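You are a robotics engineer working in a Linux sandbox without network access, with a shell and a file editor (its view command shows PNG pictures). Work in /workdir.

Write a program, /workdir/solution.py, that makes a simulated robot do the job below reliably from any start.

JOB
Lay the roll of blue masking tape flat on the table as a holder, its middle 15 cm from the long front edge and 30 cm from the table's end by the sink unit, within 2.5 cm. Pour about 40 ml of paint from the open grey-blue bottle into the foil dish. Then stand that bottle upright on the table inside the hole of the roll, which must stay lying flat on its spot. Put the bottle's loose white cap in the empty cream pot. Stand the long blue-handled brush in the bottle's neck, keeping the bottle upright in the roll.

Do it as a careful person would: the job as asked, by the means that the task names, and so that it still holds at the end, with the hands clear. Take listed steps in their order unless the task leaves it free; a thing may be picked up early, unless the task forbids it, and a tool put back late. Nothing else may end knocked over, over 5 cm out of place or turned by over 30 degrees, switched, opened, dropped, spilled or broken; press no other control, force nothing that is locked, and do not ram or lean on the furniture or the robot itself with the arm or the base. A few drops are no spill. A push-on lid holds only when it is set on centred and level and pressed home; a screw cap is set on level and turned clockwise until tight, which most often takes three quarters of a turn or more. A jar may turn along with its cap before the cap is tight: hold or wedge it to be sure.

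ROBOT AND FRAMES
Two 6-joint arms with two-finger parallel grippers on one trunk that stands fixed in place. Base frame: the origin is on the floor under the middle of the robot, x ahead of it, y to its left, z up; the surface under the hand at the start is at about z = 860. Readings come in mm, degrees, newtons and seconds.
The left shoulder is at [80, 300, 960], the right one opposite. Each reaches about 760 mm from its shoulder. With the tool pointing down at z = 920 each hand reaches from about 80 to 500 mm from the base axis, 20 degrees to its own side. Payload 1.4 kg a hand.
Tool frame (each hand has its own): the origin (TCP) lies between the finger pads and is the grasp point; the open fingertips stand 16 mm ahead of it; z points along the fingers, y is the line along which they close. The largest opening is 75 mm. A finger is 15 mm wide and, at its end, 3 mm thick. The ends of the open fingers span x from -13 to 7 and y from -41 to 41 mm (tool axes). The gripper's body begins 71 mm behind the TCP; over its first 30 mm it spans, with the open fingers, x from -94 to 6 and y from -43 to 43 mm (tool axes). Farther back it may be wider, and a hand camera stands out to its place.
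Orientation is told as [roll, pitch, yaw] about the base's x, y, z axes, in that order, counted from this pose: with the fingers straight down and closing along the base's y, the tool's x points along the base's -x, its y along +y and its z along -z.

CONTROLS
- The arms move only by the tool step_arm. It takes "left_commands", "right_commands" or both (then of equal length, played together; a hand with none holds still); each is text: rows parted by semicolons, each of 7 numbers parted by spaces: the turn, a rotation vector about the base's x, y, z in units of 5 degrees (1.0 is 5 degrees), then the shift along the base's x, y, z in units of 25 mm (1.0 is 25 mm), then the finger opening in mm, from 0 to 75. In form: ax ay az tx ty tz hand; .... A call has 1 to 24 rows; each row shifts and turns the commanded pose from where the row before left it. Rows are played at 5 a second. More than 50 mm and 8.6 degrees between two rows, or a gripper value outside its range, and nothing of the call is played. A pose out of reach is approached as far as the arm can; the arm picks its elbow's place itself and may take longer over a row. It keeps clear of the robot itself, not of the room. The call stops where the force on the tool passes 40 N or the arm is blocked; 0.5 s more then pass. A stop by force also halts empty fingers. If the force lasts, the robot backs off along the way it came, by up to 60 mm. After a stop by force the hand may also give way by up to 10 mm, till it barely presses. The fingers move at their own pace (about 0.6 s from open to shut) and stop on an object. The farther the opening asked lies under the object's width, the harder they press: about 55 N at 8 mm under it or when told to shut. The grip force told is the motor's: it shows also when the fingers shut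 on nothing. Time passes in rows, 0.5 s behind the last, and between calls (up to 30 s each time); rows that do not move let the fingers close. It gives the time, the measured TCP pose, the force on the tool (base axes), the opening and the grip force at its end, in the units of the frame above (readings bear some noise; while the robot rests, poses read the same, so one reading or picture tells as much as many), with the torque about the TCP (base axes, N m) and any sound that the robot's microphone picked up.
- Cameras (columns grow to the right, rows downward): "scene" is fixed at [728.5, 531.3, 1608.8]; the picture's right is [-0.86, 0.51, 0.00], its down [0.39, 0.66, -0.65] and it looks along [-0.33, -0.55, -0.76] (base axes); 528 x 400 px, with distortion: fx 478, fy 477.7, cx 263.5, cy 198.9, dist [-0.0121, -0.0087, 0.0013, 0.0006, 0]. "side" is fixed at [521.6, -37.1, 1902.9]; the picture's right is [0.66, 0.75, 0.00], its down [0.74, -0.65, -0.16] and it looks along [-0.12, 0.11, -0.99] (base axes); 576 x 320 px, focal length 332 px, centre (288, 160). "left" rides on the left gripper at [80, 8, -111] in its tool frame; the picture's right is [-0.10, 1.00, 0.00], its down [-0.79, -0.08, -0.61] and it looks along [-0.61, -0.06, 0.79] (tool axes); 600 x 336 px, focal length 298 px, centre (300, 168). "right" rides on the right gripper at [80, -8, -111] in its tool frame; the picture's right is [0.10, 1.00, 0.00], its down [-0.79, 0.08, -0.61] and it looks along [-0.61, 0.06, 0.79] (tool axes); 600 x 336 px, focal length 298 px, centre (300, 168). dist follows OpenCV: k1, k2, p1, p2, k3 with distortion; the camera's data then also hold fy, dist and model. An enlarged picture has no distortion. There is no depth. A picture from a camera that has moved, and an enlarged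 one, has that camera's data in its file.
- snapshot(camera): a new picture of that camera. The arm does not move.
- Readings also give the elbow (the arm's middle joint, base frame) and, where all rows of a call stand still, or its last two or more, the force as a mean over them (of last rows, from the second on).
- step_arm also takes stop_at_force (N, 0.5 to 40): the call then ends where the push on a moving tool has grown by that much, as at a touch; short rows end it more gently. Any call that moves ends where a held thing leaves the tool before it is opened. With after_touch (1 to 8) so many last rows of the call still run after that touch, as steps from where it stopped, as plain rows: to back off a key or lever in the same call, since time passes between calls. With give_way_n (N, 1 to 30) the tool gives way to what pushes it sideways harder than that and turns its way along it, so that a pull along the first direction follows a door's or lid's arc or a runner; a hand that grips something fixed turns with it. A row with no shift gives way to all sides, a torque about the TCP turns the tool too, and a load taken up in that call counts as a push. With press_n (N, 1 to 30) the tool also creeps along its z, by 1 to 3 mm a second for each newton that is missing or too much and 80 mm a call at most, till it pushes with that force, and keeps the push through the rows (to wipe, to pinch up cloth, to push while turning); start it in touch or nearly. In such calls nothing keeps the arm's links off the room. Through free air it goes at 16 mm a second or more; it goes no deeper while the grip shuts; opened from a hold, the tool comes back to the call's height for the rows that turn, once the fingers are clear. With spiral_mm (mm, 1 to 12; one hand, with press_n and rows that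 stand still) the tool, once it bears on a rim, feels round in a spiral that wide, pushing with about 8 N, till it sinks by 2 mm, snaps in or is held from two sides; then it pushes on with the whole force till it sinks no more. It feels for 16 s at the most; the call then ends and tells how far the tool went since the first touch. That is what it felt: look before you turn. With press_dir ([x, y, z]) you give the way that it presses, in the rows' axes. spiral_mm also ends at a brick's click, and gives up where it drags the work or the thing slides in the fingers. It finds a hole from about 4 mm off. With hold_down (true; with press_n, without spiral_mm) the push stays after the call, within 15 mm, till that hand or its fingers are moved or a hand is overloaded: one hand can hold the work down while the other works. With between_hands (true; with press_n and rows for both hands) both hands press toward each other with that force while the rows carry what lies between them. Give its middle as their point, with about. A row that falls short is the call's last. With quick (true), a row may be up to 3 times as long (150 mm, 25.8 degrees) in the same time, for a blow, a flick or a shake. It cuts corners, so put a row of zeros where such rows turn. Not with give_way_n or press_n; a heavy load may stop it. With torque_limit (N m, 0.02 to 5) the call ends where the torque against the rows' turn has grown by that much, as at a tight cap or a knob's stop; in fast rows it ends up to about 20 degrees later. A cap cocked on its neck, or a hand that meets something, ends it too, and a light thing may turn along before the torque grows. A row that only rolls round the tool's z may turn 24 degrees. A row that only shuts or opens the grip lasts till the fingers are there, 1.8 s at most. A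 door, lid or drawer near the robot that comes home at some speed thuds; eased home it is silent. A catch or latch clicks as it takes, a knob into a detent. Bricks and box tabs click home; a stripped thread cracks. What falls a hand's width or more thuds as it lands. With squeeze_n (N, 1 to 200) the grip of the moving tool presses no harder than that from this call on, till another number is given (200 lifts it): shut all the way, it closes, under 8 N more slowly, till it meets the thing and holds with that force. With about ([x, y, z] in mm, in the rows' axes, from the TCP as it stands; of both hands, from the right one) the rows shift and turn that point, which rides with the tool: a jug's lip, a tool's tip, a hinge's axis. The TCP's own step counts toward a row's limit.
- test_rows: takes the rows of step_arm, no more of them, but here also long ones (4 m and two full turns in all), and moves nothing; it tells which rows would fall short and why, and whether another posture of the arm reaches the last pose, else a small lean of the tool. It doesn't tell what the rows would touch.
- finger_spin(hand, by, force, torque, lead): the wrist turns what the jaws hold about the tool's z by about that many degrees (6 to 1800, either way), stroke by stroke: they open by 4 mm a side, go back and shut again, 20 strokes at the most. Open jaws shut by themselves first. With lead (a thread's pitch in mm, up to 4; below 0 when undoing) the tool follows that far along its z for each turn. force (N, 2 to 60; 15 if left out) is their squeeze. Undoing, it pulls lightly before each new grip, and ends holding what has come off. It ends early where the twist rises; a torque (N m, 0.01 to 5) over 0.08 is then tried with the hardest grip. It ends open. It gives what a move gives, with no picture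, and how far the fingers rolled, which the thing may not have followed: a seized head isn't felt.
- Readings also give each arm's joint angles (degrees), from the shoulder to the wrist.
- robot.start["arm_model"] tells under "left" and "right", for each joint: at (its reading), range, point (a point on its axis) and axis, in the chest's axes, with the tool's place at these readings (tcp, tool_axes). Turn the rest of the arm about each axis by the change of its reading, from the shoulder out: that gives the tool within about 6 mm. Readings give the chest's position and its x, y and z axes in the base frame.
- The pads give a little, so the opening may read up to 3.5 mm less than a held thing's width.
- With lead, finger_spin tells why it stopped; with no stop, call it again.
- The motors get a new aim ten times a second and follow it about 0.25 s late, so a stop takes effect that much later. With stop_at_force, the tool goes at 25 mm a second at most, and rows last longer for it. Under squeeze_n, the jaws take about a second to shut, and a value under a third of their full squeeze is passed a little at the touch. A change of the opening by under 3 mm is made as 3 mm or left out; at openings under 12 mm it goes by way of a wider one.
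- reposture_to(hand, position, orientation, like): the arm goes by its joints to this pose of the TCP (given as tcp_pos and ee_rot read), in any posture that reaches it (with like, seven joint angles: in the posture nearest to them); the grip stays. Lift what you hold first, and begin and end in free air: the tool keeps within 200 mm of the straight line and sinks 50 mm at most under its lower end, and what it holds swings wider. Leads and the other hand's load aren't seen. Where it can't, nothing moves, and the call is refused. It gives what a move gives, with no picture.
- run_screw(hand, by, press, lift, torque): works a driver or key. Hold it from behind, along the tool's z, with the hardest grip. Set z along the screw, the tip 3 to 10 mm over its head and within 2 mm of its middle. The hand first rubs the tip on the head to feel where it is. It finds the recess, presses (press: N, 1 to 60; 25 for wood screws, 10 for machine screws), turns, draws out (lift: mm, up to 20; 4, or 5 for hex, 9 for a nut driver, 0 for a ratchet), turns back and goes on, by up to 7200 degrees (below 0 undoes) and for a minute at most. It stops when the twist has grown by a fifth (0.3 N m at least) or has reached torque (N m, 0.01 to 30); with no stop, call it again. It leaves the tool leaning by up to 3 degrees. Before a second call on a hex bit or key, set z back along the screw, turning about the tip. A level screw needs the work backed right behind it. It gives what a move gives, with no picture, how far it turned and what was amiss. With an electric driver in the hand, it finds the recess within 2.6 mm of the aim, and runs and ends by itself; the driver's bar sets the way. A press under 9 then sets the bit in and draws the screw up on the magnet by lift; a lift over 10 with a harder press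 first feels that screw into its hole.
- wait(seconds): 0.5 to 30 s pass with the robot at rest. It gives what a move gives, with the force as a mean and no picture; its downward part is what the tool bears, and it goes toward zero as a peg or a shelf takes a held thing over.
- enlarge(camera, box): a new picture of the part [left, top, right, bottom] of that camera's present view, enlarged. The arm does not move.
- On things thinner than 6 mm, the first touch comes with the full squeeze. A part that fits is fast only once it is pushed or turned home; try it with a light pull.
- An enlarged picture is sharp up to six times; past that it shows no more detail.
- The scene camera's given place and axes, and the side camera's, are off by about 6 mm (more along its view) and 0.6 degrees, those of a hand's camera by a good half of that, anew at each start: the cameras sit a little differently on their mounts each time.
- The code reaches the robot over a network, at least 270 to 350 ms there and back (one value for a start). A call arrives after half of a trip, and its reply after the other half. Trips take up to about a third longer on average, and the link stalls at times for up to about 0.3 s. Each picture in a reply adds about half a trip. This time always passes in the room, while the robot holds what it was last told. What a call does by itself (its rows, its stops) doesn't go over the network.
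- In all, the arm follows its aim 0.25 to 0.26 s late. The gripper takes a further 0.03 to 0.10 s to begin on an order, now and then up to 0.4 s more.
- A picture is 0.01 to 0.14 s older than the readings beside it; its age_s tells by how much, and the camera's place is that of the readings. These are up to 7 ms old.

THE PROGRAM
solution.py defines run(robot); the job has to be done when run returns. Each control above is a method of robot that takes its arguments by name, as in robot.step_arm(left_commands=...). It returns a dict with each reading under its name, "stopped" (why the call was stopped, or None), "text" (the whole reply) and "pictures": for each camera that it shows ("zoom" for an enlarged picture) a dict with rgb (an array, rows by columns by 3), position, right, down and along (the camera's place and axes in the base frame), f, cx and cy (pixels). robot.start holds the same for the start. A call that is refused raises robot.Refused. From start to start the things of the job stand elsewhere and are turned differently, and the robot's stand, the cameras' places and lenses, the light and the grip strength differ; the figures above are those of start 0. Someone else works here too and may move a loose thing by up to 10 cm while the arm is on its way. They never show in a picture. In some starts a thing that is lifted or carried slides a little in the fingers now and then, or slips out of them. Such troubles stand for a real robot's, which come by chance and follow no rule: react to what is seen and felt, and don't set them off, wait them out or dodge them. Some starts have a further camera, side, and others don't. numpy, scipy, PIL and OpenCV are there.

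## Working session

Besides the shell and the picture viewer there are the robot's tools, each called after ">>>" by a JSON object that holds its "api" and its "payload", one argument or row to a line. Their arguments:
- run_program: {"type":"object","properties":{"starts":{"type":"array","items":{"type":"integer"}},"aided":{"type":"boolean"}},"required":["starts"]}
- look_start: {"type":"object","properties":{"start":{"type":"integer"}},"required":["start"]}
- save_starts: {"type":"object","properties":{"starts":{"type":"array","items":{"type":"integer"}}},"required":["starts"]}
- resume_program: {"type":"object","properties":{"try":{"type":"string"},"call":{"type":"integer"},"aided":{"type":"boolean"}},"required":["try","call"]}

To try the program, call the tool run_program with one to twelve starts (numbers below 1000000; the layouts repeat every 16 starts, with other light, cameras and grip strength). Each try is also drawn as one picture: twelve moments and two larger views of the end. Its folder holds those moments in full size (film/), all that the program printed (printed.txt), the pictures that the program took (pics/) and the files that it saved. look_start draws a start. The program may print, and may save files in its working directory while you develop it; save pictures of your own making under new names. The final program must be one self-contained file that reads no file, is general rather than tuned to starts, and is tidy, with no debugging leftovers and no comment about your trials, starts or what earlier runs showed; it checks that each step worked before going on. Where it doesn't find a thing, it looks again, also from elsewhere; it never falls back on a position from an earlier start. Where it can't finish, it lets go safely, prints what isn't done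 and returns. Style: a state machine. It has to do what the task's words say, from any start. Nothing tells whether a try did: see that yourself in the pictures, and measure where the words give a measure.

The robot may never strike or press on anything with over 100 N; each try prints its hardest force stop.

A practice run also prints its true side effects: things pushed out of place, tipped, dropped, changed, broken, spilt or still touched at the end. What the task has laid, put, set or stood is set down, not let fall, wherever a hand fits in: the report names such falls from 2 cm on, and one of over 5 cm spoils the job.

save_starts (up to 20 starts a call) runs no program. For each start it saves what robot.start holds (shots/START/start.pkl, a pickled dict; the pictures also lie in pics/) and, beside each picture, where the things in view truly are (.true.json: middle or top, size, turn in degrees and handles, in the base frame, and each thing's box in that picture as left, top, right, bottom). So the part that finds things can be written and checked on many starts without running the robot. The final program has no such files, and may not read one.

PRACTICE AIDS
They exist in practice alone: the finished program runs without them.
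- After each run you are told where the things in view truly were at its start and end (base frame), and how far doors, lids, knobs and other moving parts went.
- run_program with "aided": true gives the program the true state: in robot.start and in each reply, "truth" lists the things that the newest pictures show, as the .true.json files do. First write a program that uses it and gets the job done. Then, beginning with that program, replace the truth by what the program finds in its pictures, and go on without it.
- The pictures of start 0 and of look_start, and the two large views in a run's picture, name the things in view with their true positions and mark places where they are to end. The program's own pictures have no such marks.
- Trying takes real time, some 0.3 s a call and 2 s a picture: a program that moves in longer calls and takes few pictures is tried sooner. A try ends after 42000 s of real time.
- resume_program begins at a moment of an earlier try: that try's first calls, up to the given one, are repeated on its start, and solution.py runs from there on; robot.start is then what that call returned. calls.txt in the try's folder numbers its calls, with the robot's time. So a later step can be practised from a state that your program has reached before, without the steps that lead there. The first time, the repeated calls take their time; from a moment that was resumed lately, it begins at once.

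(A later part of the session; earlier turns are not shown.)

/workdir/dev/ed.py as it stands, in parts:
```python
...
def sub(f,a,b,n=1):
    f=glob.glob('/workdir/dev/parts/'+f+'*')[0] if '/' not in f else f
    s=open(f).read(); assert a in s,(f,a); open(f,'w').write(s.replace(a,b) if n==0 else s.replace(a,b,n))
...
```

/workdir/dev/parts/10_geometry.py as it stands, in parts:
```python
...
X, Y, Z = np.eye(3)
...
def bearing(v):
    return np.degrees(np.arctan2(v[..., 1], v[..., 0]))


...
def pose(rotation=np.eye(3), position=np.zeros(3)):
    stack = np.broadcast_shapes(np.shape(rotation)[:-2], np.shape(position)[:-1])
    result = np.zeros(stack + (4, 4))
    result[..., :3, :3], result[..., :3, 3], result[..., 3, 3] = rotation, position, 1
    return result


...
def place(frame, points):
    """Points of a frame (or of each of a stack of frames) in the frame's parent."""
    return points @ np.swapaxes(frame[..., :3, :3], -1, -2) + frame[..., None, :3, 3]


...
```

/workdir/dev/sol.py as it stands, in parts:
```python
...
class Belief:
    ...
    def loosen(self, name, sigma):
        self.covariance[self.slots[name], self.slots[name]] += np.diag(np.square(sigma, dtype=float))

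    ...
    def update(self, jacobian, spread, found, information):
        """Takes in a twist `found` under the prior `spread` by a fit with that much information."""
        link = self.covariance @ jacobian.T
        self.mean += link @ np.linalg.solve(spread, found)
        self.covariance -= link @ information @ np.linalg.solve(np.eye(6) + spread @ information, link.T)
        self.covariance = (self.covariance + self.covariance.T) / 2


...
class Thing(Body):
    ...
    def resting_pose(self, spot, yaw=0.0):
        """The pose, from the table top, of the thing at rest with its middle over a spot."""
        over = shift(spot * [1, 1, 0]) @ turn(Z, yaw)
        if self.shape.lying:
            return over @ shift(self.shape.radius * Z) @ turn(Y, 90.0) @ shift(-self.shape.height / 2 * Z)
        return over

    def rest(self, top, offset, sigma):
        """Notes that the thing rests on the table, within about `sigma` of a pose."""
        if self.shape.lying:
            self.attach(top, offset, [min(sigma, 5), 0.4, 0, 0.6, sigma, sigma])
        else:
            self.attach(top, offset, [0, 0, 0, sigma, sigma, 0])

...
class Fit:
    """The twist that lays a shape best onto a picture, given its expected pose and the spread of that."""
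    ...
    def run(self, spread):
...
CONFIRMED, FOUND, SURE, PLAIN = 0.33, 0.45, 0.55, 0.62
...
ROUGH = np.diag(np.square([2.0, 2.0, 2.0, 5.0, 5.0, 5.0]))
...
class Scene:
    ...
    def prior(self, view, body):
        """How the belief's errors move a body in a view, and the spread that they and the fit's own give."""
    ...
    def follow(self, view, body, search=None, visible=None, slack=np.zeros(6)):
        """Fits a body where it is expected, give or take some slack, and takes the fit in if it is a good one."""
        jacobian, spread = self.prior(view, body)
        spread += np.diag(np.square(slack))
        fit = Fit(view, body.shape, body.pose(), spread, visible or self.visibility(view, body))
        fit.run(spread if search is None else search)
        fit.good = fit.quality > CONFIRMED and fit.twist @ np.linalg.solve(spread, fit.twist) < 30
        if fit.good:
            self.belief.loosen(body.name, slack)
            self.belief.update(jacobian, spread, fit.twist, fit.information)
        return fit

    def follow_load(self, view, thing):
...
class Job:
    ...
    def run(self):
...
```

```bash
cd /workdir/dev && cat parts/90_job.py; cat t_strips5.py; cat dbg.py
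```

```text
# ----------------------------------------------------------------------------------------------------
# The job
# ----------------------------------------------------------------------------------------------------

DOSE, LEAST_DOSE = 40.0, 29.0          # ml; paint that starts anew comes with a gush, so a small lack is not made up
NEARLY_COVERED = 26.0                  # ml; as the pool reaches the dish's wall, its growth hardly shows for a while
DRY_TIP, MOST_TIP = 45.0, 100.0        # the bottle's angles between which paint may run
MOST_FURTHER = 11.0                    # degrees; once the paint runs, this much more surely gives the dose
GUSH = 9.0                             # ml from one look to the next, when the paint starts to run
MOST_SETBACKS = 6                      # of each step


class State(Enum):
    SURVEY = "find the things"
    LAY_TAPE = "lay the tape roll on its spot"
    POUR = "pour the paint into the dish"
    STAND_BOTTLE = "stand the bottle in the roll"
    STOW_CAP = "put the cap in the pot"
    STAND_BRUSH = "stand the brush in the bottle"
    INSPECT = "check the result"
    RECOVER = "recover from a setback"
    GIVE_UP = "put everything down"
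    FINISHED = "finished"


def apart(first, second):
    return length((first - second)[:2])


class Dose:
    """Tracks the paint in the dish from look to look, and tells how far to tip the bottle for a thin flow."""

    def __init__(self):
        self.amount, self.flows = 0.0, [0.0] * 3
        self.runs_from, self.most_tip = DRY_TIP, MOST_TIP

    @property
    def reached(self):
        return self.amount >= LEAST_DOSE

    def note(self, seen, pouring):
        """Takes the amount that is seen, or what must have run by the recent flow while that hardly shows."""
        recent_flow = np.mean(self.flows[-2:])
        hidden = pouring and self.amount > NEARLY_COVERED and recent_flow > 1
        amount = max(seen, self.amount + recent_flow) if hidden else seen
        self.flows.append(max(amount - self.amount, 0) * pouring)
        self.amount = amount

    def next_angle(self, angle):
        """None when it is time to tip back, with what runs meanwhile."""
        self.runs_from, flow = max(angle - 4, DRY_TIP), self.flows[-1]
        if flow > 1 and self.amount > GUSH:
            self.most_tip = min(self.most_tip, angle + MOST_FURTHER)
        starting = flow > 2 and np.mean(self.flows[-3:-1]) < 1
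        if self.amount + 1.1 * max(flow, GUSH * starting) + 4.5 >= DOSE or angle >= self.most_tip:
            return None
        if self.amount < 1:
            return angle + np.interp(angle, [DRY_TIP, 68, 80], [5, 1.5, 1.1])
        return angle + np.interp(flow, [0, 3, 5, 9, 13], [0.8, 0.45, 0.1, -0.7, -1.5])


class Job:
    """The state machine.  After each state it goes on with the first step whose goal is not met."""

    def __init__(self, robot):
        self.worker = Worker(robot)
        self.scene, self.planner = self.worker.scene, self.worker.planner
        self.tape, self.bottle, self.dish, self.cap, self.pot, self.brush = self.scene.things.values()
        self.dose, self.inspected = Dose(), False
        self.setbacks = Counter()
        self.handlers = {State.SURVEY: self.survey, State.LAY_TAPE: self.lay_tape, State.POUR: self.pour,
                         State.STAND_BOTTLE: self.stand_bottle, State.STOW_CAP: self.stow_cap,
                         State.STAND_BRUSH: self.stand_brush, State.INSPECT: self.inspect,
                         State.RECOVER: self.worker.recover, State.GIVE_UP: self.give_up}

    def run(self):
        state = State.SURVEY
        while state is not State.FINISHED:
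            try:
                self.handlers[state]()
            except Setback as setback:
                print(f"Setback while trying to {state.value}: {setback}")
                self.setbacks[state] += 1
                state = State.RECOVER if self.setbacks[State.RECOVER] < MOST_SETBACKS else State.FINISHED
            else:
                state = State.FINISHED if state is State.GIVE_UP else self.next_state()
        left = self.steps_left()
        print("Not done: " + "; ".join(step.value for step in left) if left else "The job is done.")

    def next_state(self):
        left = self.steps_left()
        if not left:
            return State.FINISHED
        if self.setbacks[left[0]] < MOST_SETBACKS:
            return left[0]
        return State.GIVE_UP if self.setbacks[State.GIVE_UP] < MOST_SETBACKS else State.FINISHED

    def steps_left(self):
        surveyed = self.scene.corner.known and all(thing.known for thing in self.scene.things.values())
        goals = {State.SURVEY: surveyed,
                 State.LAY_TAPE: surveyed and self.rests_at(self.tape, self.spot, 14),
                 State.POUR: self.dose.reached,
                 State.STAND_BOTTLE: surveyed and self.rests_at(self.bottle, self.tape.middle, 25),
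                 State.STOW_CAP: self.cap.carrier is self.pot,
                 State.STAND_BRUSH: self.brush.carrier is self.bottle,
                 State.INSPECT: self.inspected}
        return [step for step, met in goals.items() if not met]

    def rests_at(self, thing, point, tolerance):
        return thing.carrier is self.scene.top and apart(thing.middle, point) < tolerance

    def confirm(self, step):
        if step in self.steps_left():
            raise Setback("it did not work")

    @property
    def spot(self):
        return place(self.scene.corner.pose(), TAPE_SPOT[None])[0]

    def survey(self):
        self.worker.survey([thing for thing in self.scene.things.values() if not thing.known])

    def on_spot(self, _, grip):
        return to_set_down(self.scene, self.tape, shift(self.spot)[None], grip)

    def lay_tape(self):
        """Lays the roll on its spot, after clearing the roll and the spot of what is in the way."""
        worker = self.worker
        for thing in (self.bottle, self.cap, self.brush):
            if thing.carrier is self.scene.top:
                if thing.distance(self.spot) < 65 or thing.distance(self.tape.middle) < 30:
                    worker.put_aside(worker.fetch(thing))
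        worker.carry_and_set_down(worker.fetch(self.tape, self.on_spot), self.on_spot)
        self.confirm(State.LAY_TAPE)

    def pour(self):
        """Pours, in one go or in several, while the other hand's camera measures the paint in the dish."""
        worker, over_dish = self.worker, partial(to_pour, self.scene)
        arm = worker.fetch(self.bottle, over_dish, self.in_roll)
        watcher, plan = self.planner.other(arm), worker.plan_for(arm, over_dish)
        worker.travel(arm, plan.way[0])
        arm.settle()
        worker.watch_load(arm, [self.dish])
        direction, spin, _ = (values[plan.index] for values in pour_ways(self.scene, arm, arm.grip_pose))

        def tips(angles):
            return tipped(self.scene, direction, spin, np.array(angles, float)) @ arm.grip_pose

        pool = np.vstack([POOL_POINTS[::67], 48 * heading(np.arange(0, 360, 30)) + 8 * Z])
        worker.go_to_see(watcher, place(self.dish.pose(), pool), [self.dish], 400, 55, beside=tips(POUR_ANGLES[2:]))
        worker.expect(watcher.view(), self.dish)
        arm.way_out = list(tips(POUR_ANGLES[:3]))
        arm.move(arm.chain.joints(tips(POUR_ANGLES[:3])), 15)
        self.measure_paint(watcher)
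        for _ in range(3):
            if not self.dose.reached:
                self.pour_once(arm, watcher, tips)
        arm.back_out()
        self.confirm(State.POUR)

    def measure_paint(self, watcher, pouring=False):
        view = watcher.view(self.dish.outline())
        fit = self.scene.follow(view, self.dish)
        amount, share = self.scene.paint(view)
        if share < 0.45 or fit.quality < 0.2:
            raise Setback("the dish is not in plain view")
        self.dose.note(amount, pouring)

    def pour_once(self, arm, watcher, tips):
        """Tips the bottle bit by bit, and tips it back just before the dose is in the dish."""
        angle = self.dose.runs_from
        arm.move(arm.chain.joints(tips(np.linspace(DRY_TIP, angle, 5))), 15)
        while (further := self.dose.next_angle(angle)) is not None:
            angle = further
            arm.drive(arm.chain.joints(tips([angle, angle])))
            self.measure_paint(watcher, pouring=True)
        arm.move(arm.chain.joints(tips(np.linspace(angle, DRY_TIP, 5))), 25)
        arm.play(np.zeros((8, 6)))
        self.measure_paint(watcher)
        self.measure_paint(watcher)

    def in_roll(self, _, grip):
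        return to_set_down(self.scene, self.bottle, self.tape.pose()[None], grip, hover=45, into=self.tape)

    def stand_bottle(self):
        self.worker.carry_and_set_down(self.worker.fetch(self.bottle, self.in_roll), self.in_roll, [self.tape])
        self.confirm(State.STAND_BOTTLE)

    def stow_cap(self):
        worker, cap, pot, in_pot = self.worker, self.cap, self.pot, partial(into_pot, self.scene)
        arm = worker.fetch(cap, in_pot)
        plan = worker.plan_for(arm, in_pot)

        def stations():
            return in_pot(arm, arm.grip_pose).ways[plan.index]

        worker.travel(arm, plan.way[0])
        worker.expect(arm.view(), pot)
        arm.line(stations()[1])
        arm.settle(1.5)
        view = arm.view()
        worker.sees_load(arm, view)
        worker.expect(view, pot)
        before, over, down = stations()
        arm.line(over)
        arm.way_out = [before, over]
        arm.creep(down)
        if arm.miss() > 10:
            raise Setback("the cap does not get into the pot")
        worker.let_go(arm, [over, before], CAP_RELEASE)
        worker.go_to_see(arm, pot.outline(), [pot, cap], 220, 85)
        view = arm.view(pot.outline())
        if not (self.scene.follow(view, pot).good and self.scene.shows_cap_in_pot(view)):
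            worker.park(*worker.arms)
            if any(self.scene.discover(eye.view(), cap, PLAIN) for eye in worker.arms):
                raise Setback("the cap lies beside the pot")
        self.confirm(State.STOW_CAP)

    def stand_brush(self):
        worker, brush, bottle, in_neck = self.worker, self.brush, self.bottle, partial(into_bottle, self.scene)
        arm = worker.fetch(brush, in_neck)
        watcher, plan = self.planner.other(arm), worker.plan_for(arm, in_neck)

        def stations():
            return in_neck(arm, arm.grip_pose).ways[plan.index]

        worker.travel(arm, plan.way[0])
        sights = []
        for _ in range(2):
            arm.settle(1.5)
            sights.append(worker.watch_load(arm, [bottle], 20, sights, plan.way))
            arm.line(stations()[1])
        arm.settle(1.5)
        way = stations()
        arm.way_out = [way[0]]
        arm.line(way[2], 5)
        if not worker.sees_load(arm, watcher.view(brush.outline())) or length(origin(stations()[2] - way[2])) > 10:
            raise Setback("the brush has missed the neck")
        for station in way[3:-1]:
            arm.way_out.append(arm.pose())
            arm.line(station, 7)
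        worker.let_go(arm, way[-1:], BRUSH_RELEASE)
        self.confirm(State.STAND_BRUSH)

    def inspect(self):
        """Looks at the roll, the bottle and the brush once more, with the hands out of the way."""
        worker, things = self.worker, [self.tape, self.bottle, self.brush]
        arm = min(worker.arms, key=lambda arm: length(self.spot - arm.chain.root))
        worker.park(self.planner.other(arm))
        worker.go_to_see(arm, np.vstack([thing.outline() for thing in things]), things, 330, 35)
        seen = self.scene.review(arm.view())
        for thing in things:
            if thing not in seen:
                worker.find(thing)
        worker.park(*worker.arms)
        self.inspected = self.steps_left() == [State.INSPECT]

    def give_up(self):
        for arm in self.worker.arms:
            if arm.load:
                self.worker.put_aside(arm)
        self.worker.park(*self.worker.arms)


def run(robot):
    Job(robot).run()
import pickle,cv2,numpy as np,sys
np.set_printoptions(precision=2,suppress=True,linewidth=200)
D=pickle.load(open('s1.pkl','rb'))+pickle.load(open('s2.pkl','rb'))
prof=np.array([(1.7, 0), (3.2, 55), (4.2, 110), (4.5, 135), (3.5, 166)])
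al=np.arange(-120,346.)[::2]
S=np.arange(-90,91,2.)
def match(d):
    """unexplained squared width for each hypothesis, over one fixed set of rows"""
    w=d['blue'][::2,8:-8].sum(1)/255*.5; v=d['vis'][::2,16:-16].all(1)
    v=v&(w<15)
    Z=np.array([al-S[:,None],166-al+S[:,None]]); due=2*np.interp(Z,prof[:,1],prof[:,0],0,0)
    on=(due>0)*1.0
    B=np.stack([due,on],-1)[:,:,v]; y=w[v]
    # width = gain*due + blur*on, with priors gain~1, blur~0
    P=np.diag([GA,BL]); A=np.swapaxes(B,-1,-2)@B+P; co=np.linalg.solve(A,(np.swapaxes(B,-1,-2)@y+P@[1,0])[...,None])
    r=(B@co)[...,0]-y; cost=np.minimum(r**2,CAP).sum(-1)+((co[...,0]-[1,0])**2@[GA,BL])
    return cost,(on[:,:,v].sum(-1)/83)
GA,BL,CAP=2000.,2.,16.
bad=lambda d:d['run'][-3:] in('195','206')
for d in D:
    c,sh=match(d); k=np.unravel_index(c.argmin(),c.shape); cur=c[0,np.abs(S)<=10].min()
    d['k']=k; d['gain']=cur-c[k]; d['best']=c[k]; d['sh']=sh[k]; d['flipm']=c[1-k[0]].min()-c[k]; d['sh0']=sh[0,45]
G=[d for d in D if not bad(d)]
print('false alarms'); 
for d in sorted(G,key=lambda d:-d['gain'])[:22]: print(d['run'][-3:],d['n'],'flip',d['k'][0],'shift',S[d['k'][1]],'gain',round(d['gain']),'best',round(d['best']),'flipm',round(d['flipm']),'sh',d['sh'].round(2),d['sh0'].round(2),'res',d['res'][200].round(1),'held',d['held'],'err',round(d['err']))
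print('flip margin when share>.7',np.percentile([d['flipm'] for d in G if d['sh0']>.7],[0,1,5,20,50]),'best',np.percentile([d['best'] for d in G if d['sh0']>.7],[50,80,95,100]))
for run in('195','206'): print(run,' '.join(f"p{d['n']}:{'F' if d['k'][0] else ''}{S[d['k'][1]]:.0f}/g{d['gain']:.0f}/b{d['best']:.0f}/s{d['sh']:.1f}" for d in D if d['run'][-3:]==run))
import sys; sys.path.insert(0,'/workdir/dev')
import build; build.write()
from sol import *
import pickle,glob,time
from mont import mont
np.set_printoptions(precision=2,suppress=True,linewidth=200)
NAMES={'tape':'masking tape','bottle':'paint bottle','dish':'foil dish','cap':'paint bottle cap','pot':'mixing pot','brush':'art brush'}
def draw(im,fit,col=(0,255,0),k=1,spots=False):
    v=fit.view; t=fit.template
    for u,s in zip(v.project(place(fit.now,t.points)),fit.edge_shown):
        if s and np.abs(u).max()<3000: cv2.circle(im,tuple(int(round((a+.5)*k-.5)) for a in u),0 if k<3 else 1,col,-1)
    if spots:
      for u,s,w in zip(v.project(place(fit.now,t.spots)),fit.spot_shown,t.weights):
        if s: cv2.circle(im,tuple(int(round((a+.5)*k-.5)) for a in u),1,(0,255,255) if w>0 else (255,0,255),-1)
def bgr(v,k=1): return cv2.resize(np.ascontiguousarray(v.rgb[...,::-1]),None,fx=k,fy=k,interpolation=cv2.INTER_CUBIC)
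def crop(fit,label='',size=250,gain=1.0):
    v=fit.view; u=v.project(place(fit.now,fit.template.points)); c=(u.min(0)+u.max(0))/2; h=np.ptp(u,axis=0).max()*.6+8; k=size/2/h
    M=np.array([[k,0,size/2-k*c[0]],[0,k,size/2-k*c[1]]]); im=cv2.warpAffine(bgr(v),M,(size,size),flags=cv2.INTER_CUBIC)
    im=(255*(im/255.)**gain).astype(np.uint8)
    for p,s in zip(u,fit.edge_shown):
        if s: cv2.circle(im,tuple(int(round(a)) for a in M@[*p,1]),1,(0,255,0),-1)
    cv2.putText(im,label,(2,12),0,.42,(0,255,255),1); return im
def sub(f,a,b,n=1):
    f='/workdir/dev/parts/'+f if '/' not in f else f
    s=open(f).read(); assert a in s,(f,a); open(f,'w').write(s.replace(a,b) if n==0 else s.replace(a,b,n))
class Fake:
    def __init__(s,start): s.start=start
class Done(Exception): pass
class Replay:
    class Refused(Exception): pass
    def __init__(s,run,stop=10**9):
        d=pickle.load(open(glob.glob(f'/workdir/runs/{run}*')[0]+'/log.pkl','rb')); s.start=d['start']; s.log=d['log']; s.i=0; s.stop=stop; s.truth={}
    def __getattr__(s,name):
        def call(**k):
            if s.i>=min(s.stop,len(s.log)): raise Done('end')
            n,k0,r=s.log[s.i]
            if n!=name or set(k)!=set(k0): raise Done(f'diverged at {s.i+1}: {n} {list(k0)} vs {name} {list(k)}')
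            s.i+=1; r=dict(r)
            if r.get('pictures'): r['pictures']={c:dict(p,rgb=cv2.imdecode(p['jpg'],1)) for c,p in r['pictures'].items()}
            for t in r.get('truth') or []: s.truth[t['name']]=t
            return r
        return call
```

```bash
cd /workdir/dev && ls; grep -l "s1.pkl\|s2.pkl\|sys.argv" t_strips*.py; cat t_strips.py; cat t_load.py
```

```text
__pycache__
armfit.py
ba.py
build.py
calls.py
dbg.py
dish.pkl
dump.py
ed.py
exp1.py
exp2.py
exp3.py
exp4.py
harness.py
kin.py
lib.py
m1.png
m2.png
mont.py
ov.py
parts
parts_ctx2
parts_ctx3
parts_ctx4
pics.py
prof.py
prof2.py
rec.py
s1.pkl
s1.txt
s2.pkl
sol.py
t_cal.py
t_dish.py
t_dish2.py
t_dose.py
t_fing.py
t_kin.py
t_level.py
t_load.py
t_paint.py
t_paint2.py
t_paint3.py
t_paint4.py
t_paint5.py
t_plan.py
t_post.py
t_show.py
t_strips.py
t_strips2.py
t_strips3.py
t_strips4.py
t_strips5.py
t_strips6.py
t_survey.py
t_van.py
tr.py
v0.py
t_strips.py
t_strips2.py
t_strips3.py
t_strips4.py
t_strips5.py
t_strips6.py
import sys,glob,pickle,cv2,types,io,contextlib,numpy as np
import dbg
out=[]
for run in sys.argv[2:]:
    name=run.split('/')[-1]
    src=open(run+'/solution.py').read().split('# ---- development harness')[0]
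    S=types.ModuleType('S'); sys.modules['S']=S; exec(src,S.__dict__)
    R=dbg.Replay(name); f=S.Scene.follow
    for t in R.start.get('truth') or []: R.truth[t['name']]=t
    def g(self,view,body,*a,**k):
        fit=f(self,view,body,*a,**k)
        if body.name=='brush' and fit.good:
            n=sum(1 for c in R.log[:R.i] if c[2].get('pictures')); fr=fit.pose; Z=S.Z
            across=S.unit(np.cross(Z,S.origin(S.inverse(fr)@view.pose())))
            al=np.arange(-120,346.); ac=np.arange(-12,12.1,.5)
            P=S.place(fr,(al[:,None,None]*Z+ac[:,None]*across).reshape(-1,3))
            px=view.project(S.place(S.inverse(view.pose()),P)).reshape(len(al),len(ac),2); L=view.layer(1)
            vis=self.visibility(view,body)(P).reshape(len(al),-1)
            t=R.truth.get('art brush'); held=body.carrier is not self.top
            yaw=t['yaw_deg'] if 'yaw_deg' in t else t.get('yaw',t.get('turn'))
            dy=abs((S.bearing(S.axis_of(fr,2))-yaw+180)%360-180)
            out.append(dict(run=name,n=n,rgb=L.read(L.rgb,px).astype(np.uint8),blue=(255*L.read(np.ascontiguousarray(L.cues[...,0]),px)).astype(np.uint8),vis=vis,res=view.focal/S.length(P.reshape(len(al),-1,3)[:,24]-S.origin(view.pose())),
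                held=held,steep=abs(S.axis_of(fr,2)[2])>.5,dy=dy,err=S.length(body.middle-t['centre']),q=fit.quality,fore=S.length(np.cross(S.axis_of(fr,2),S.unit(body.middle-S.origin(view.pose()))))))
        return fit
    S.Scene.follow=g
    try:
        with contextlib.redirect_stdout(io.StringIO()): S.Job(R).run()
    except dbg.Done as e: print(name,e)
    except Exception as e: print(name,'ERR',repr(e))
pickle.dump(out,open(sys.argv[1],'wb')); print(len(out))
from dbg import *
R=Replay(sys.argv[1]); f=Scene.follow_load
def g(self,view,th):
    t0=time.time(); r=f(self,view,th); t=R.truth.get(NAMES[th.name]); print(R.i,th.name,r,th.middle.round(1),t and (th.middle-t['centre']).round(1),round(time.time()-t0,1)); return r
Scene.follow_load=g
try: Job(R).run()
except Done as e: print(e)
```

```bash
cd /workdir/dev && cat parts/20_belief.py parts/70_grips.py; sed -n 1,221p parts/55_arm.py
```

```text
# ----------------------------------------------------------------------------------------------------
# What is believed about the robot and the things
# ----------------------------------------------------------------------------------------------------

TABLE_HEIGHT = 860.0


class Belief:
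    """A Kalman filter over named blocks of small errors."""

    def __init__(self):
        self.mean, self.covariance, self.slots = np.zeros(0), np.zeros((0, 0)), {}

    def __getitem__(self, name):
        return self.mean[self.slots[name]]

    def reset(self, name, sigma):
        if name not in self.slots:
            self.slots[name] = slice(len(self.mean), len(self.mean) + len(sigma))
            self.mean = np.pad(self.mean, (0, len(sigma)))
            self.covariance = np.pad(self.covariance, (0, len(sigma)))
        self.fade(name, sigma, 0.0)

    def fade(self, name, sigma, kept):
        """Keeps only a share of what is known of a block."""
        slot = self.slots[name]
        self.mean[slot] *= kept
        self.covariance[slot] *= kept
        self.covariance[:, slot] *= kept
        self.loosen(name, np.sqrt(1 - kept ** 2) * np.asarray(sigma))

    def loosen(self, name, sigma):
        self.covariance[self.slots[name], self.slots[name]] += np.diag(np.square(sigma, dtype=float))

    def jacobian(self, blocks):
        result = np.zeros((6, len(self.mean)))
        for name, columns in blocks.items():
            result[:, self.slots[name]] = columns
        return result

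    def update(self, jacobian, spread, found, information):
        """Takes in a twist `found` under the prior `spread` by a fit with that much information."""
        link = self.covariance @ jacobian.T
        self.mean += link @ np.linalg.solve(spread, found)
        self.covariance -= link @ information @ np.linalg.solve(np.eye(6) + spread @ information, link.T)
        self.covariance = (self.covariance + self.covariance.T) / 2


class TableTop:
    """The level plane that resting things stand on."""

    def __init__(self, belief):
        self.belief = belief
        belief.reset("height", [2.0])

    @property
    def height(self):
        return TABLE_HEIGHT + self.belief["height"][0]

    def pose(self):
        return shift(self.height * Z)

    def errors(self, frame):
        return {"height": adjoint(np.eye(4), frame)[:, 5:]}


class Body:
    """A frame that rides on a carrier (the table top or a hand) and is known up to a twist."""

    def __init__(self, belief, name, shape=None):
        self.belief, self.name, self.shape, self.carrier, self.offset = belief, name, shape, None, None

    @property
    def known(self):
        return self.carrier is not None

    @property
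    def middle(self):
        return place(self.pose(), self.shape.height / 2 * Z[None])[0]

    def attach(self, carrier, offset, sigma):
        self.carrier, self.offset = carrier, offset
        self.belief.reset(self.name, sigma)

    def local(self):
        return self.offset @ twist(self.belief[self.name])

    def pose(self):
        return self.carrier.pose() @ self.local()

    def errors(self, frame):
        return {**self.carrier.errors(frame), self.name: adjoint(self.pose(), frame)}


# ----------------------------------------------------------------------------------------------------
# Ways to hold the things and to put them in their places.  A grip is the tool's pose in the thing's frame.
# ----------------------------------------------------------------------------------------------------

POUR_ANGLES = np.array([0, 25, 45, 60, 70, 80, 90, 100.0])
LIP_HEIGHTS = np.array([195, 178, 150, 122, 102, 84, 75, 72.0])
CAP_RELEASE, BRUSH_RELEASE = 35.0, 50.0                      # the openings that these are let go with
BRUSH_DEPTHS = np.array([-35, -10, 25, 60, 100, 140.0])      # of the bristles' tip under the bottle's lip


@dataclass
class Handling:
    width: float             # between the fingers
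    opening: float
    squeeze: float           # N
    mass: float              # kg
    grips: np.ndarray
    merits: np.ndarray
    watched: bool = False    # whether it takes the other hand's camera to see how the thing sits

    def fills(self, gap):
        return -4.5 < gap - self.width < 4


def tape_handling():
    """By its wall, one finger in the hole."""
    tilt, side = grid([0, 15, 25, 35, 45], [-1, 1])
    height = 4 + FINGERTIP * np.cos(np.radians(tilt)) + 4 * np.sin(np.radians(tilt))
    return Handling(18, 42, 25, 0.1, tool_pose(vector(0, 46 * side, height), 0, tilt), -0.15 * tilt)


def bottle_handling():
    """From the side, over its middle."""
    tilt, height = grid([62, 70, 78], [80, 90, 100])
    merits = -0.2 * np.abs(tilt - 72) - 0.2 * (height - 80)
    return Handling(51, WIDE_OPEN, 30, 0.27, tool_pose(vector(0, 0, height), 0, tilt), merits, watched=True)


def cap_handling():
    """By the very fingertips, so that it can be lowered deep into the pot."""
    tilt = np.array([0.0, 15, 30, 45])
    return Handling(30, 56, 12, 0.0, tool_pose(11 * Z, 0, tilt) @ shift((4 - FINGERTIP) * Z), -0.1 * tilt)


def brush_handling():
    """Across the handle, with the bristles toward the camera's side or away from it."""
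    along, pitch, roll = grid([57, 110], np.arange(-20, 51, 10), [0, 180])
    lying = shift(along[:, None] * Z) @ turn(Y, -90.0)
    grips = lying @ tool_pose(np.zeros(3), 180.0, pitch, roll) @ shift((3.5 - FINGERTIP) * Z)
    return Handling(6, 32, 20, 0.0, grips, -0.15 * np.abs(pitch))


HANDLINGS = {"tape": tape_handling(), "bottle": bottle_handling(), "cap": cap_handling(), "brush": brush_handling()}


def along_fingers(tools, distances):
    return tools[:, None] @ shift(np.asarray(distances, float)[:, None] * Z)


def raised(tools, heights):
    return shift(np.asarray(heights, float)[:, None] * Z) @ tools[:, None]


def at_rest(thing, poses, grip, merits=0.0):
    """The tool's poses, and their merits, for a thing that rests in any of some poses and is spun about its axis."""
    spins = np.arange(-20, 21, 5.0) if thing.shape.lying else np.arange(0, 360, 10.0)
    tools = poses[:, None] @ turn(Z, spins) @ grip
    merits = np.broadcast_to(merits, len(poses))[:, None] - 0.6 * np.abs(spins) * thing.shape.lying
    return tools.reshape(-1, 4, 4), merits.ravel()


def to_pick(scene, thing, grip, poses=None):
    """Stations: well before the thing, just before it, at it, and lifted."""
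    tools, merit = at_rest(thing, thing.pose()[None] if poses is None else poses, grip)
    ways = np.concatenate([along_fingers(tools, [-85, -30, 0]), raised(tools, [30])], 1)
    return Options(ways, merit, HANDLINGS[thing.name].opening, (thing, scene.top))


def to_set_down(scene, thing, poses, grip, merits=0.0, hover=30, into=None):
    """Stations: over the place, down on it, and drawn back."""
    tools, merit = at_rest(thing, poses, grip, merits)
    ways = np.concatenate([raised(tools, [hover, 0]), along_fingers(tools, [-75])], 1)
    return Options(ways, merit, HANDLINGS[thing.name].opening, (scene.top, into))


def tipped(scene, direction, spin, angles):
    """Poses of the bottle as it tips toward a direction, with its lip over the dish."""
    bottle, dish = scene.things["bottle"], scene.things["dish"]
    lip = vector(np.interp(angles, [0, 45, 80], [0, 15, 8]), 0, np.interp(angles, POUR_ANGLES, LIP_HEIGHTS))
    to_lip = shift(np.array([bottle.shape.profile[-1][0], 0, bottle.shape.height]))
    facing = shift(origin(dish.pose())) @ turn(Z, direction)
    return facing[..., None, :, :] @ shift(lip) @ turn(Y, angles) @ inverse(to_lip) @ turn(Z, spin)[..., None, :, :]


def pour_ways(scene, arm, grip):
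    """Directions to tip the bottle in that have the hand beside the line of the pour, their spins and their merits.

    The best has the mouth toward the other arm, whose camera watches the dish.
    """
    dish, watcher = scene.things["dish"].middle, arm.chain.root * [1, -1, 1]
    azimuth, side, skew = grid(np.arange(-60, 61, 10), [-1, 1], [-15, 0, 15])
    directions = bearing(dish - arm.chain.root) + azimuth + 90 * side
    merits = 10 * heading(directions) @ unit(watcher - dish) - 0.2 * np.abs(skew)
    return directions, skew - 90 * side - bearing(axis_of(grip, 2)), merits


def to_pour(scene, arm, grip):
    """Stations: the bottle at each of POUR_ANGLES."""
    directions, spins, merits = pour_ways(scene, arm, grip)
    return Options(tipped(scene, directions, spins, POUR_ANGLES) @ grip, merits, HANDLINGS["bottle"].width)


def into_pot(scene, _, grip):
    """Stations: before the pot, over its rim, and as deep in it as the fingers fit."""
    cap, pot = scene.things["cap"], scene.things["pot"]
    azimuth, tilt, roll = grid(np.arange(-90, 91, 15), np.arange(0, 61, 7.5), np.arange(-90, 91, 30))
    turned = tool_pose(np.zeros(3), azimuth, tilt, roll)
    hand = hand_balls(CAP_RELEASE, np.zeros(3))
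    rims = 15.3 * heading(np.arange(0, 360, 30)) + np.array([0, cap.shape.height])[:, None, None] * Z
    points = place(turned, np.vstack([hand[hand[:, 4] > 0, :3], place(inverse(grip), rims.reshape(-1, 3))]))
    lowest = points[..., 2].min(1)
    heights = points[..., 2] - lowest[:, None]
    cap_tilt = np.degrees(np.arccos(np.clip(axis_of(turned @ inverse(grip), 2)[:, 2], -1, 1)))
    ways, merits = [], []
    for level in np.arange(12, 48, 4.0):
        walls = np.interp(level + heights, [0, 60, 62, 68], [26, 31, 31, 100])
        centres = np.zeros((len(turned), 2))
        for step in 12 * 0.8 ** np.arange(20):
            offsets = points[..., :2] - centres[:, None]
            tightest = np.arange(len(turned)), np.argmin(walls - length(offsets), 1)
            centres += step * unit(offsets[tightest])
        spare = np.min(walls - length(points[..., :2] - centres[:, None]), 1)
        tools = shift(origin(pot.pose()) + np.c_[-centres, level - lowest]) @ turned
        over = shift((pot.shape.height + 12 - level) * Z) @ tools
        ways.append(np.concatenate([along_fingers(over, [-45, 0]), tools[:, None]], 1))
        merits.append(np.where(spare > 1.5, 30 - level - 5 * np.maximum(4.5 - spare, 0) - 0.15 * cap_tilt, -np.inf))
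    return Options(np.concatenate(ways), np.concatenate(merits), CAP_RELEASE, (pot,))


def into_bottle(scene, arm, grip):
    """Stations: the brush's tip at each of BRUSH_DEPTHS, and the hand drawn back."""
    brush, bottle = scene.things["brush"], scene.things["bottle"]
    neck = place(bottle.pose(), (bottle.shape.height - 4) * Z[None])[0]
    azimuth, first, last = grid(np.arange(-40, 41, 10), [-8, 0, 6, 12, 18], [-7, -3, 0, 5])
    leans = first[:, None] + (last - first)[:, None] * ramp(BRUSH_DEPTHS, 25, 120)
    facing = shift(neck) @ turn(Z, bearing(neck - arm.chain.root) + azimuth)
    poses = facing[:, None] @ turn(Y, 180 - leans) @ shift((BRUSH_DEPTHS[:, None] - 4 - brush.shape.height) * Z)
    tools = poses @ turn(Z, 180 - bearing(axis_of(grip, 2))) @ grip
    ways = np.concatenate([tools, along_fingers(tools[:, -1], [-50])], 1)
    fits = grip[2, 3] < brush.shape.height - BRUSH_DEPTHS[-1] - 12
    merits = np.where(fits, -0.6 * np.abs(first) - 0.5 * np.abs(last), -np.inf)
    return Options(ways, merits, BRUSH_RELEASE, (bottle, scene.top, scene.things["tape"]))


# ----------------------------------------------------------------------------------------------------
# Moving an arm
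# ----------------------------------------------------------------------------------------------------

OFFSET_SIGMA = np.array([1.0, 1.0, 1.1, 1.5, 1.6, 2.8])
PLAY_SIGMA = np.array([0.2, 0.2, 0.2, 0.25, 0.25, 0.3])
STIFFNESS = np.array([80.0, 80.0, 80.0, 10.0, 10.0, 10.0])     # N m a radian
FRICTION = np.array([0.3, 0.5, 0.65, 0.45, 0.2, 0.35])         # degrees that a joint trails its command
MOUNT_SIGMA = [0.35, 0.35, 0.35, 2.0, 2.0, 3.8]
SHAKE = np.outer([1.6, 1.6, -1.3, -1.3, 1, 1, -0.75, -0.75, 0.5, 0.5, -0.25, 0], FRICTION * [1, 1, -1, 1, 1, 1])


class Setback(Exception):
    """A step did not go as planned; it may be tried again."""


@dataclass
class Hold:
    thing: Thing
    grip: np.ndarray      # the tool's pose in the thing's frame


def read_pose(reply, side):
    rotation = Rotation.from_euler("xyz", reply[f"{side}_ee_rot"], degrees=True).as_matrix()
    return pose(rotation, np.array(reply[f"{side}_tcp_pos"])) @ TOOL_DOWN


class Arm:
    def __init__(self, robot, side, belief):
        self.robot, self.side, self.belief = robot, side, belief
        self.chain = Chain([60, 300 if side == "left" else -300, 960])
        self.note(robot.start)
        self.command, self.opening = self.chain.tool(self.q), WIDE_OPEN
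        self.aim = self.sent = self.play_at = self.q
        self.lead = np.zeros(6)
        self.load, self.mass = None, 0.0
        self.way_out = []     # the poses that lead out of a tight place, the nearest last
        belief.reset(f"{side} offsets", OFFSET_SIGMA)
        belief.reset(f"{side} play", PLAY_SIGMA)
        self.camera = Body(belief, f"{side} camera")
        mount = inverse(read_pose(robot.start, side)) @ camera_pose(robot.start["pictures"][side])
        self.camera.attach(self, mount, MOUNT_SIGMA)
        self.lens = View(robot.start["pictures"][side], self, SHUT)

    def note(self, reply):
        self.q = self.chain.joints(read_pose(reply, self.side))
        self.gap = reply[f"{self.side}_finger_gap"]

    @property
    def grip_pose(self):
        return inverse(self.load.local())

    @property
    def held(self):
        return self.load and Hold(self.load, self.grip_pose)

    @property
    def holds(self):
        return self.load is not None and self.gap > 1.5

    def true_joints(self, q=None):
        return (self.q if q is None else q) + self.belief[f"{self.side} offsets"] + self.belief[f"{self.side} play"]

    def pose(self, q=None):
        return self.chain.tool(self.true_joints(q))

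    def errors(self, frame, q=None):
        _, points, axes = self.chain.forward(self.true_joints(q))
        columns = twists_in(frame, axes, points)
        return {f"{self.side} offsets": columns, f"{self.side} play": columns}

    def view(self, around=None):
        """A new picture of the hand's camera, enlarged around some points if these are given."""
        if around is None:
            picture = self.robot.snapshot(camera=self.side)["pictures"][self.side]
        else:
            pixels, size = self.lens.project(place(inverse(self.camera.pose()), around)), self.lens.size
            half = size / 2 * np.clip(((np.ptp(pixels, axis=0) + 30) / size).max(), 1 / 6, 1)
            middle = np.clip((pixels.min(0) + pixels.max(0)) / 2, half, size - half)
            box = [int(round(value)) for value in (*middle - half, *middle + half)]
            picture = self.robot.enlarge(camera=self.side, box=box)["pictures"]["zoom"]
        view = View(picture, self)
        self.q = view.q
        return view

    def fade_play(self, q):
        """What is known of the joints' play holds only near the posture that it was seen in."""
        self.belief.fade(f"{self.side} play", PLAY_SIGMA, np.exp(-np.abs(q - self.play_at).max() / 20))
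        self.play_at = q

    def balls(self, q, gap=None, held=None):
        """Balls (x, y, z, radius, may touch) around the arm and a `held` thing, for stacks of true joint angles."""
        tool, joints, _ = self.chain.forward(q)
        hand = hand_balls(self.gap if gap is None else gap, origin(self.camera.offset))
        if held:
            load = held.thing.shape.balls()
            hand = np.vstack([hand, np.c_[place(inverse(held.grip), load[:, :3]), load[:, 3], np.ones(len(load))]])
        shares = np.linspace(0, 1, 6)[:, None]
        forearm = joints[..., 2:3, :] * (1 - shares) + joints[..., 3:4, :] * shares
        centres = np.concatenate([place(tool, hand[:, :3]), forearm, joints[..., 4:5, :]], -2)
        rest = np.vstack([hand[:, 3:], np.tile([45.0, 0], (7, 1))])
        return np.concatenate([centres, np.broadcast_to(rest, centres.shape[:-1] + (2,))], -1)

    def bulk(self, postures=None, load=True):
        """Fewer balls (x, y, z, radius) around the arm: as it stands, or in each of some true postures."""
        balls = self.balls(self.true_joints() if postures is None else postures, held=load and self.held).reshape(-1, 5)
        thin = balls[:, 3] < 1
        return np.vstack([balls[thin, :4][::3] + [0, 0, 0, 7], balls[~thin, :4]])

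    def sag(self, q):
        """Degrees by which each joint gives way to a kilogram at the middle of the load."""
        tool, points, axes = self.chain.forward(q)
        middle = place(tool @ self.load.local(), self.load.shape.height / 2 * Z[None]) if self.load else points
        return np.degrees(-9.81e-3 * np.cross(axes, middle - points)[..., 2] / STIFFNESS)

    def take_up(self):
        """Takes it that the arm is commanded to where it stands."""
        self.aim, self.lead = self.q, np.zeros(6)
        self.sent = self.q - self.mass * self.sag(self.true_joints())
        self.command = self.chain.tool(self.sent)

    def play(self, rows, gap=None, **options):
        """Plays rows of turns and shifts.  Tells whether all of them were in reach."""
        self.opening = self.opening if gap is None else gap
        text = ";".join(" ".join(f"{value:.4f}" for value in (*row[:3] / 5, *row[3:] / 25, self.opening)) for row in rows)
        try:
            reply = self.robot.step_arm(**{f"{self.side}_commands": text}, **options)
        except self.robot.Refused as refusal:
            self.take_up()
            raise Setback(refusal) from refusal
        self.note(reply)
        if reply["stopped"]:
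            self.mass *= "left the tool" not in reply["stopped"]
            self.take_up()
            raise Setback(reply["stopped"])
        return "out of reach" not in reply["text"]

    def grip(self, gap, **options):
        self.play(np.zeros((4, 6)), gap, **options)

    def send(self, commands, gap=None):
        """Plays one row for each of some commanded joint postures."""
        poses = np.concatenate([self.command[None], self.chain.tool(commands)])
        turns = untwist(poses[1:] @ inverse(poses[:-1]))[:, :3]
        if self.play(np.c_[turns, np.diff(origin(poses), axis=0)], gap):
            self.sent, self.command = commands[-1], poses[-1]
        else:
            self.take_up()
            if length(origin(self.command - poses[-1])) > 15:
                raise Setback(f"the {self.side} arm has fallen short")

    def drive(self, path, gap=None, mass=None):
        """Follows true joint angles row by row, leading the soft joints by their friction and their sag."""
        aims = path - self.true_joints(np.zeros(6))
        masses = np.linspace(self.mass, self.mass if mass is None else mass, len(aims) + 1)[1:]
        leads = []
        for step in np.diff(np.vstack([self.aim, aims]), axis=0):
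            self.lead = np.clip(self.lead + 6 * step, -FRICTION, FRICTION)
            leads.append(self.lead)
        self.send(aims + leads - masses[:, None] * self.sag(path), gap)
        self.aim, self.mass = aims[-1], masses[-1]

    def bear(self, mass):
        """Takes up a weight, or hands it over to the table, without moving."""
        self.drive(np.tile(self.true_joints(self.aim), (3 + int(30 * abs(mass - self.mass)), 1)), mass=mass)

    def move(self, path, speed=30.0, gap=None):
        """Goes along a polyline of true joint angles, easing in and out; `speed` is in mm a row."""
        if self.chain.margin(path[-1]) < -1:
            raise Setback(f"the {self.side} arm does not reach")
        path = np.vstack([self.true_joints(self.aim), path])
        fine = np.vstack([np.linspace(a, b, 8, endpoint=False) for a, b in itertools.pairwise(path)] + [path[-1]])
        tools = self.chain.tool(fine)
        steps = untwist(inverse(tools[:-1]) @ tools[1:])
        rows = np.r_[0, np.cumsum(np.maximum(length(steps[:, 3:]), 6 * length(steps[:, :3])) / speed + 1e-9)]
        calls = int(rows[-1] // 16) + 1
        shares = np.linspace(0, 1, int(1.25 * rows[-1] / calls) + 3)[1:]
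        shares = np.r_[shares - 0.22 * np.sin(2 * np.pi * shares) / (2 * np.pi), 1]
        for call in range(calls):
            along = (call + shares) * rows[-1] / calls
            self.drive(np.stack([np.interp(along, rows, joint) for joint in fine.T], -1), gap)

    def line(self, goal, speed=12.0, gap=None):
        """Takes the tool straight to a true pose."""
        self.move(self.chain.joints(blend(self.pose(self.aim), goal, np.linspace(0, 1, 9)[1:])), speed, gap)

    def back_out(self):
        """Leaves a tight place by the way out; a pose on it that is out of reach is drawn in toward the shoulder."""
        while self.way_out:
            goal = self.way_out.pop()
            goals = shift(np.arange(0, 60, 3.0)[:, None] * unit(self.chain.root - origin(goal))) @ goal
            self.line(goals[np.argmax(self.chain.margin(self.chain.joints(goals)) > 0)])

    def miss(self):
        """How far the fingertips, and the far end of the load, are from where they should be."""
        points = place(self.load.local(), self.load.shape.height * Z[None]) if self.load else -40 * Z[None]
        points = np.vstack([points, FINGERTIP * Z])
        return length(place(self.chain.tool(self.aim), points) - place(self.chain.tool(self.q), points)).max()

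    def correct(self, gain):
        """Lays a share of a miss to the commanded pose, so that the next row makes up for it."""
        off = self.q - self.aim
        self.command = self.chain.tool(self.sent + gain * off / max(1, self.miss() / 20, length(off) / 4))

    def settle(self, tolerance=2.0):
        """Shakes the friction out of the joints, and corrects the command until the readings are right."""
        for _ in range(4):
            self.lead = np.zeros(6)
            self.send(self.aim + SHAKE - self.mass * self.sag(self.true_joints(self.aim)))
            if self.miss() < tolerance:
                break
            self.correct(0.8)

    def creep(self, goal):
        """Takes the tool straight to a pose, and makes up on the last bit for what it has missed till then."""
        start = self.pose(self.aim)
        self.line(blend(goal, start, [min(5 / (length(origin(goal) - origin(start)) + 0.1), 0.5)])[0], 8)
        self.correct(0.8 * (self.miss() < 14))
        self.line(goal, 2)
```

```bash
cd /workdir/dev && python t_strips5.py 2>&1 | cut -c1-900
```

```text
false alarms
160 64 flip 0 shift 56.0 gain 277 best 431 flipm 76 sh 0.61 0.87 res 0.6 held False err 6
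193 16 flip 0 shift 50.0 gain 156 best 42 flipm 137 sh 0.7 1.0 res 0.4 held False err 27
193 16 flip 0 shift 46.0 gain 131 best 27 flipm 151 sh 0.67 0.95 res 0.4 held False err 19
160 8 flip 0 shift 24.0 gain 127 best 114 flipm 396 sh 0.94 1.01 res 0.4 held False err 4
198 76 flip 1 shift -2.0 gain 108 best 127 flipm 69 sh 0.52 0.51 res 1.0 held True err 11
182 92 flip 1 shift -4.0 gain 98 best 134 flipm 70 sh 0.52 0.49 res 1.0 held True err 10
197 15 flip 0 shift 88.0 gain 74 best 22 flipm 55 sh 0.23 0.76 res 0.5 held False err 11
185 74 flip 0 shift 68.0 gain 73 best 276 flipm 1 sh 0.69 1.01 res 1.5 held False err 7
164 85 flip 1 shift 0.0 gain 63 best 137 flipm 63 sh 0.47 0.47 res 1.0 held True err 2
160 8 flip 0 shift 14.0 gain 62 best 65 flipm 352 sh 0.84 0.89 res 0.8 held False err 10
196 78 flip 1 shift 2.0 gain 50 best 131 flipm 50 sh 0.46 0.47 res 1.0 held True err 5
183 89 flip 0 shift -14.0 gain 49 best 282 flipm 467 sh 0.83 0.83 res 2.2 held True err 16
160 94 flip 1 shift -10.0 gain 44 best 357 flipm 44 sh 0.54 0.48 res 1.0 held True err 11
203 74 flip 1 shift -4.0 gain 44 best 225 flipm 44 sh 0.52 0.49 res 1.0 held True err 7
160 8 flip 0 shift 18.0 gain 43 best 139 flipm 406 sh 0.96 1.01 res 0.4 held False err 25
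183 93 flip 1 shift 4.0 gain 42 best 338 flipm 42 sh 0.45 0.47 res 1.0 held True err 5
193 16 flip 0 shift 38.0 gain 42 best 14 flipm 20 sh 0.17 0.4 res 0.5 held False err 19
160 23 flip 0 shift 28.0 gain 41 best 129 flipm 114 sh 0.82 0.99 res 0.6 held False err 9
192 78 flip 1 shift -2.0 gain 38 best 375 flipm 38 sh 0.49 0.48 res 1.0 held True err 9
193 16 flip 0 shift 14.0 gain 36 best 354 flipm 217 sh 1.01 1.01 res 0.6 held False err 19
162 23 flip 0 shift 44.0 gain 36 best 128 flipm 81 sh 0.78 0.94 res 0.6 held False err 11
160 10 flip 0 shift 14.0 gain 33 best 9 flipm 402 sh 0.87 0.95 res 0.7 held False err 9
flip margin when share>.7 [  1.19   7.35 132.31 332.06 424.97] best [ 77.36 132.99 211.89 511.69]
195 p8:F-4/g516/b235/s0.8 p8:F0/g512/b221/s0.8 p8:F0/g150/b14/s0.5 p10:F2/g69/b15/s0.5 p15:F-14/g34/b204/s0.3 p17:F4/g146/b30/s0.5 p21:F-14/g201/b106/s0.5 p23:F-8/g150/b120/s0.5 p57:F-22/g88/b31/s0.2 p59:F2/g525/b231/s1.0 p67:F2/g513/b50/s0.8 p68:F-4/g638/b144/s0.9 p69:F2/g680/b251/s1.0 p70:F2/g23/b4/s0.3 p71:F0/g17/b13/s0.3 p72:F4/g331/b38/s1.0 p73:F8/g153/b60/s0.6 p74:F16/g154/b97/s0.6 p75:F-28/g52/b2/s0.3 p77:F0/g501/b22/s0.8 p79:F0/g317/b81/s0.8 p80:F0/g398/b118/s0.8 p91:-8/g0/b87/s0.7 p91:0/g0/b77/s0.7 p91:-2/g0/b94/s0.4 p91:-6/g0/b106/s0.8 p92:-18/g1/b24/s0.5 p94:8/g0/b11/s0.4 p96:12/g0/b15/s0.4 p97:F-4/g20/b48/s0.4 p99:F-8/g28/b42/s0.4 p101:F-8/g22/b36/s0.4 p103:F-6/g19/b38/s0.4
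206 p8:F8/g521/b79/s0.8 p8:F-2/g435/b112/s0.9 p8:F8/g516/b90/s0.9 p10:F4/g601/b142/s1.0 p17:F6/g574/b154/s1.0 p23:F-16/g134/b95/s0.6 p56:F6/g580/b301/s1.0 p64:F4/g635/b131/s1.0 p65:F-2/g586/b153/s0.9 p66:F-8/g644/b91/s0.9 p67:F4/g28/b16/s0.2 p69:F6/g231/b97/s1.0 p70:F6/g147/b54/s0.6 p71:F28/g212/b135/s0.5 p72:F-26/g63/b9/s0.3 p72:F42/g44/b18/s0.4 p73:F46/g36/b15/s0.4 p75:F50/g644/b233/s1.0 p76:F54/g166/b94/s0.3 p77:F42/g175/b121/s0.4 p78:-48/g55/b25/s0.3 p80:F62/g552/b69/s1.0 p82:F70/g514/b125/s1.0 p82:F8/g362/b499/s1.0 p83:F-8/g24/b7/s0.3 p84:F-22/g51/b1/s0.3 p85:-40/g114/b129/s0.5 p86:F-12/g360/b147/s0.7 p87:F-14/g604/b313/s1.0 p88:F-30/g613/b245/s0.9 p89:F-18/g584/b193/s0.8 p90:F-14/g61/b2/s0.3 p92:F-8/g549/b246/s0.8 p92:F82/g495/b672/s1.0 p98:F14/g233/b118/s0.7
```

```bash
cd /workdir/dev && cat ed.py && cp -r parts parts_ctx5 && python - <<'EOF'
from ed import *
sub('60','''        if fit.good:
            self.belief.loosen(body.name, slack)
            self.belief.update(jacobian, spread, fit.twist, fit.information)
        return fit
''','''        if fit.good and body.shape.lying and body.carrier is self.top and (reversal := fit.reversal()) is not None:
            middle, axis = place(fit.pose @ reversal, body.shape.height / 2 * Z[None])[0], (fit.pose @ reversal)[:3, 2]
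            body.rest(self.top, body.resting_pose(middle, bearing(axis)), 10.0)
            jacobian, spread = self.prior(view, body)
            fit = Fit(view, body.shape, body.pose(), spread, fit.visible).run(ROUGH)
            fit.good = fit.quality > CONFIRMED
        if fit.good:
            self.belief.loosen(body.name, slack)
            self.belief.update(jacobian, spread, fit.twist, fit.information)
        return fit
''')
EOF
sed -n 1,125p parts/10_geometry.py | grep -n "^def \|^[A-Z]" 
```

```text
import glob
def sub(f,a,b,n=1):
    f=glob.glob('/workdir/dev/parts/'+f+'*')[0] if '/' not in f else f
    s=open(f).read(); assert a in s,(f,a); open(f,'w').write(s.replace(a,b) if n==0 else s.replace(a,b,n))
def between(f,a,b,new):
    f=glob.glob('/workdir/dev/parts/'+f+'*')[0]; s=open(f).read(); i=s.index(a); j=s.index(b,i+1) if b else len(s); open(f,'w').write(s[:i]+new+s[j:])
3:The hand cameras find each thing by fitting its outline.  Every fit also feeds one Kalman filter that
7:Units: millimetres, degrees, seconds, millilitres.  Poses are 4 x 4 matrices, often stacked.
26:X, Y, Z = np.eye(3)
29:def length(v):
33:def unit(v):
37:def vector(x, y, z):
41:def heading(degrees):
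45:def bearing(v):
49:def ramp(value, low, high):
53:def grid(*axes):
58:def pose(rotation=np.eye(3), position=np.zeros(3)):
65:def shift(position):
69:def turn(axis, degrees):
74:def origin(frame):
78:def axis_of(frame, index):
82:def inverse(frame):
87:def place(frame, points):
92:def twist(xi):
97:def untwist(frame):
101:def twists_in(frame, axes, pivots):
107:def adjoint(source, frame):
113:def blend(first, last, fractions):
118:TOOL_DOWN = pose(np.diag([-1.0, 1.0, -1.0]))
121:def tool_pose(position, azimuth, tilt, roll=0.0):
```

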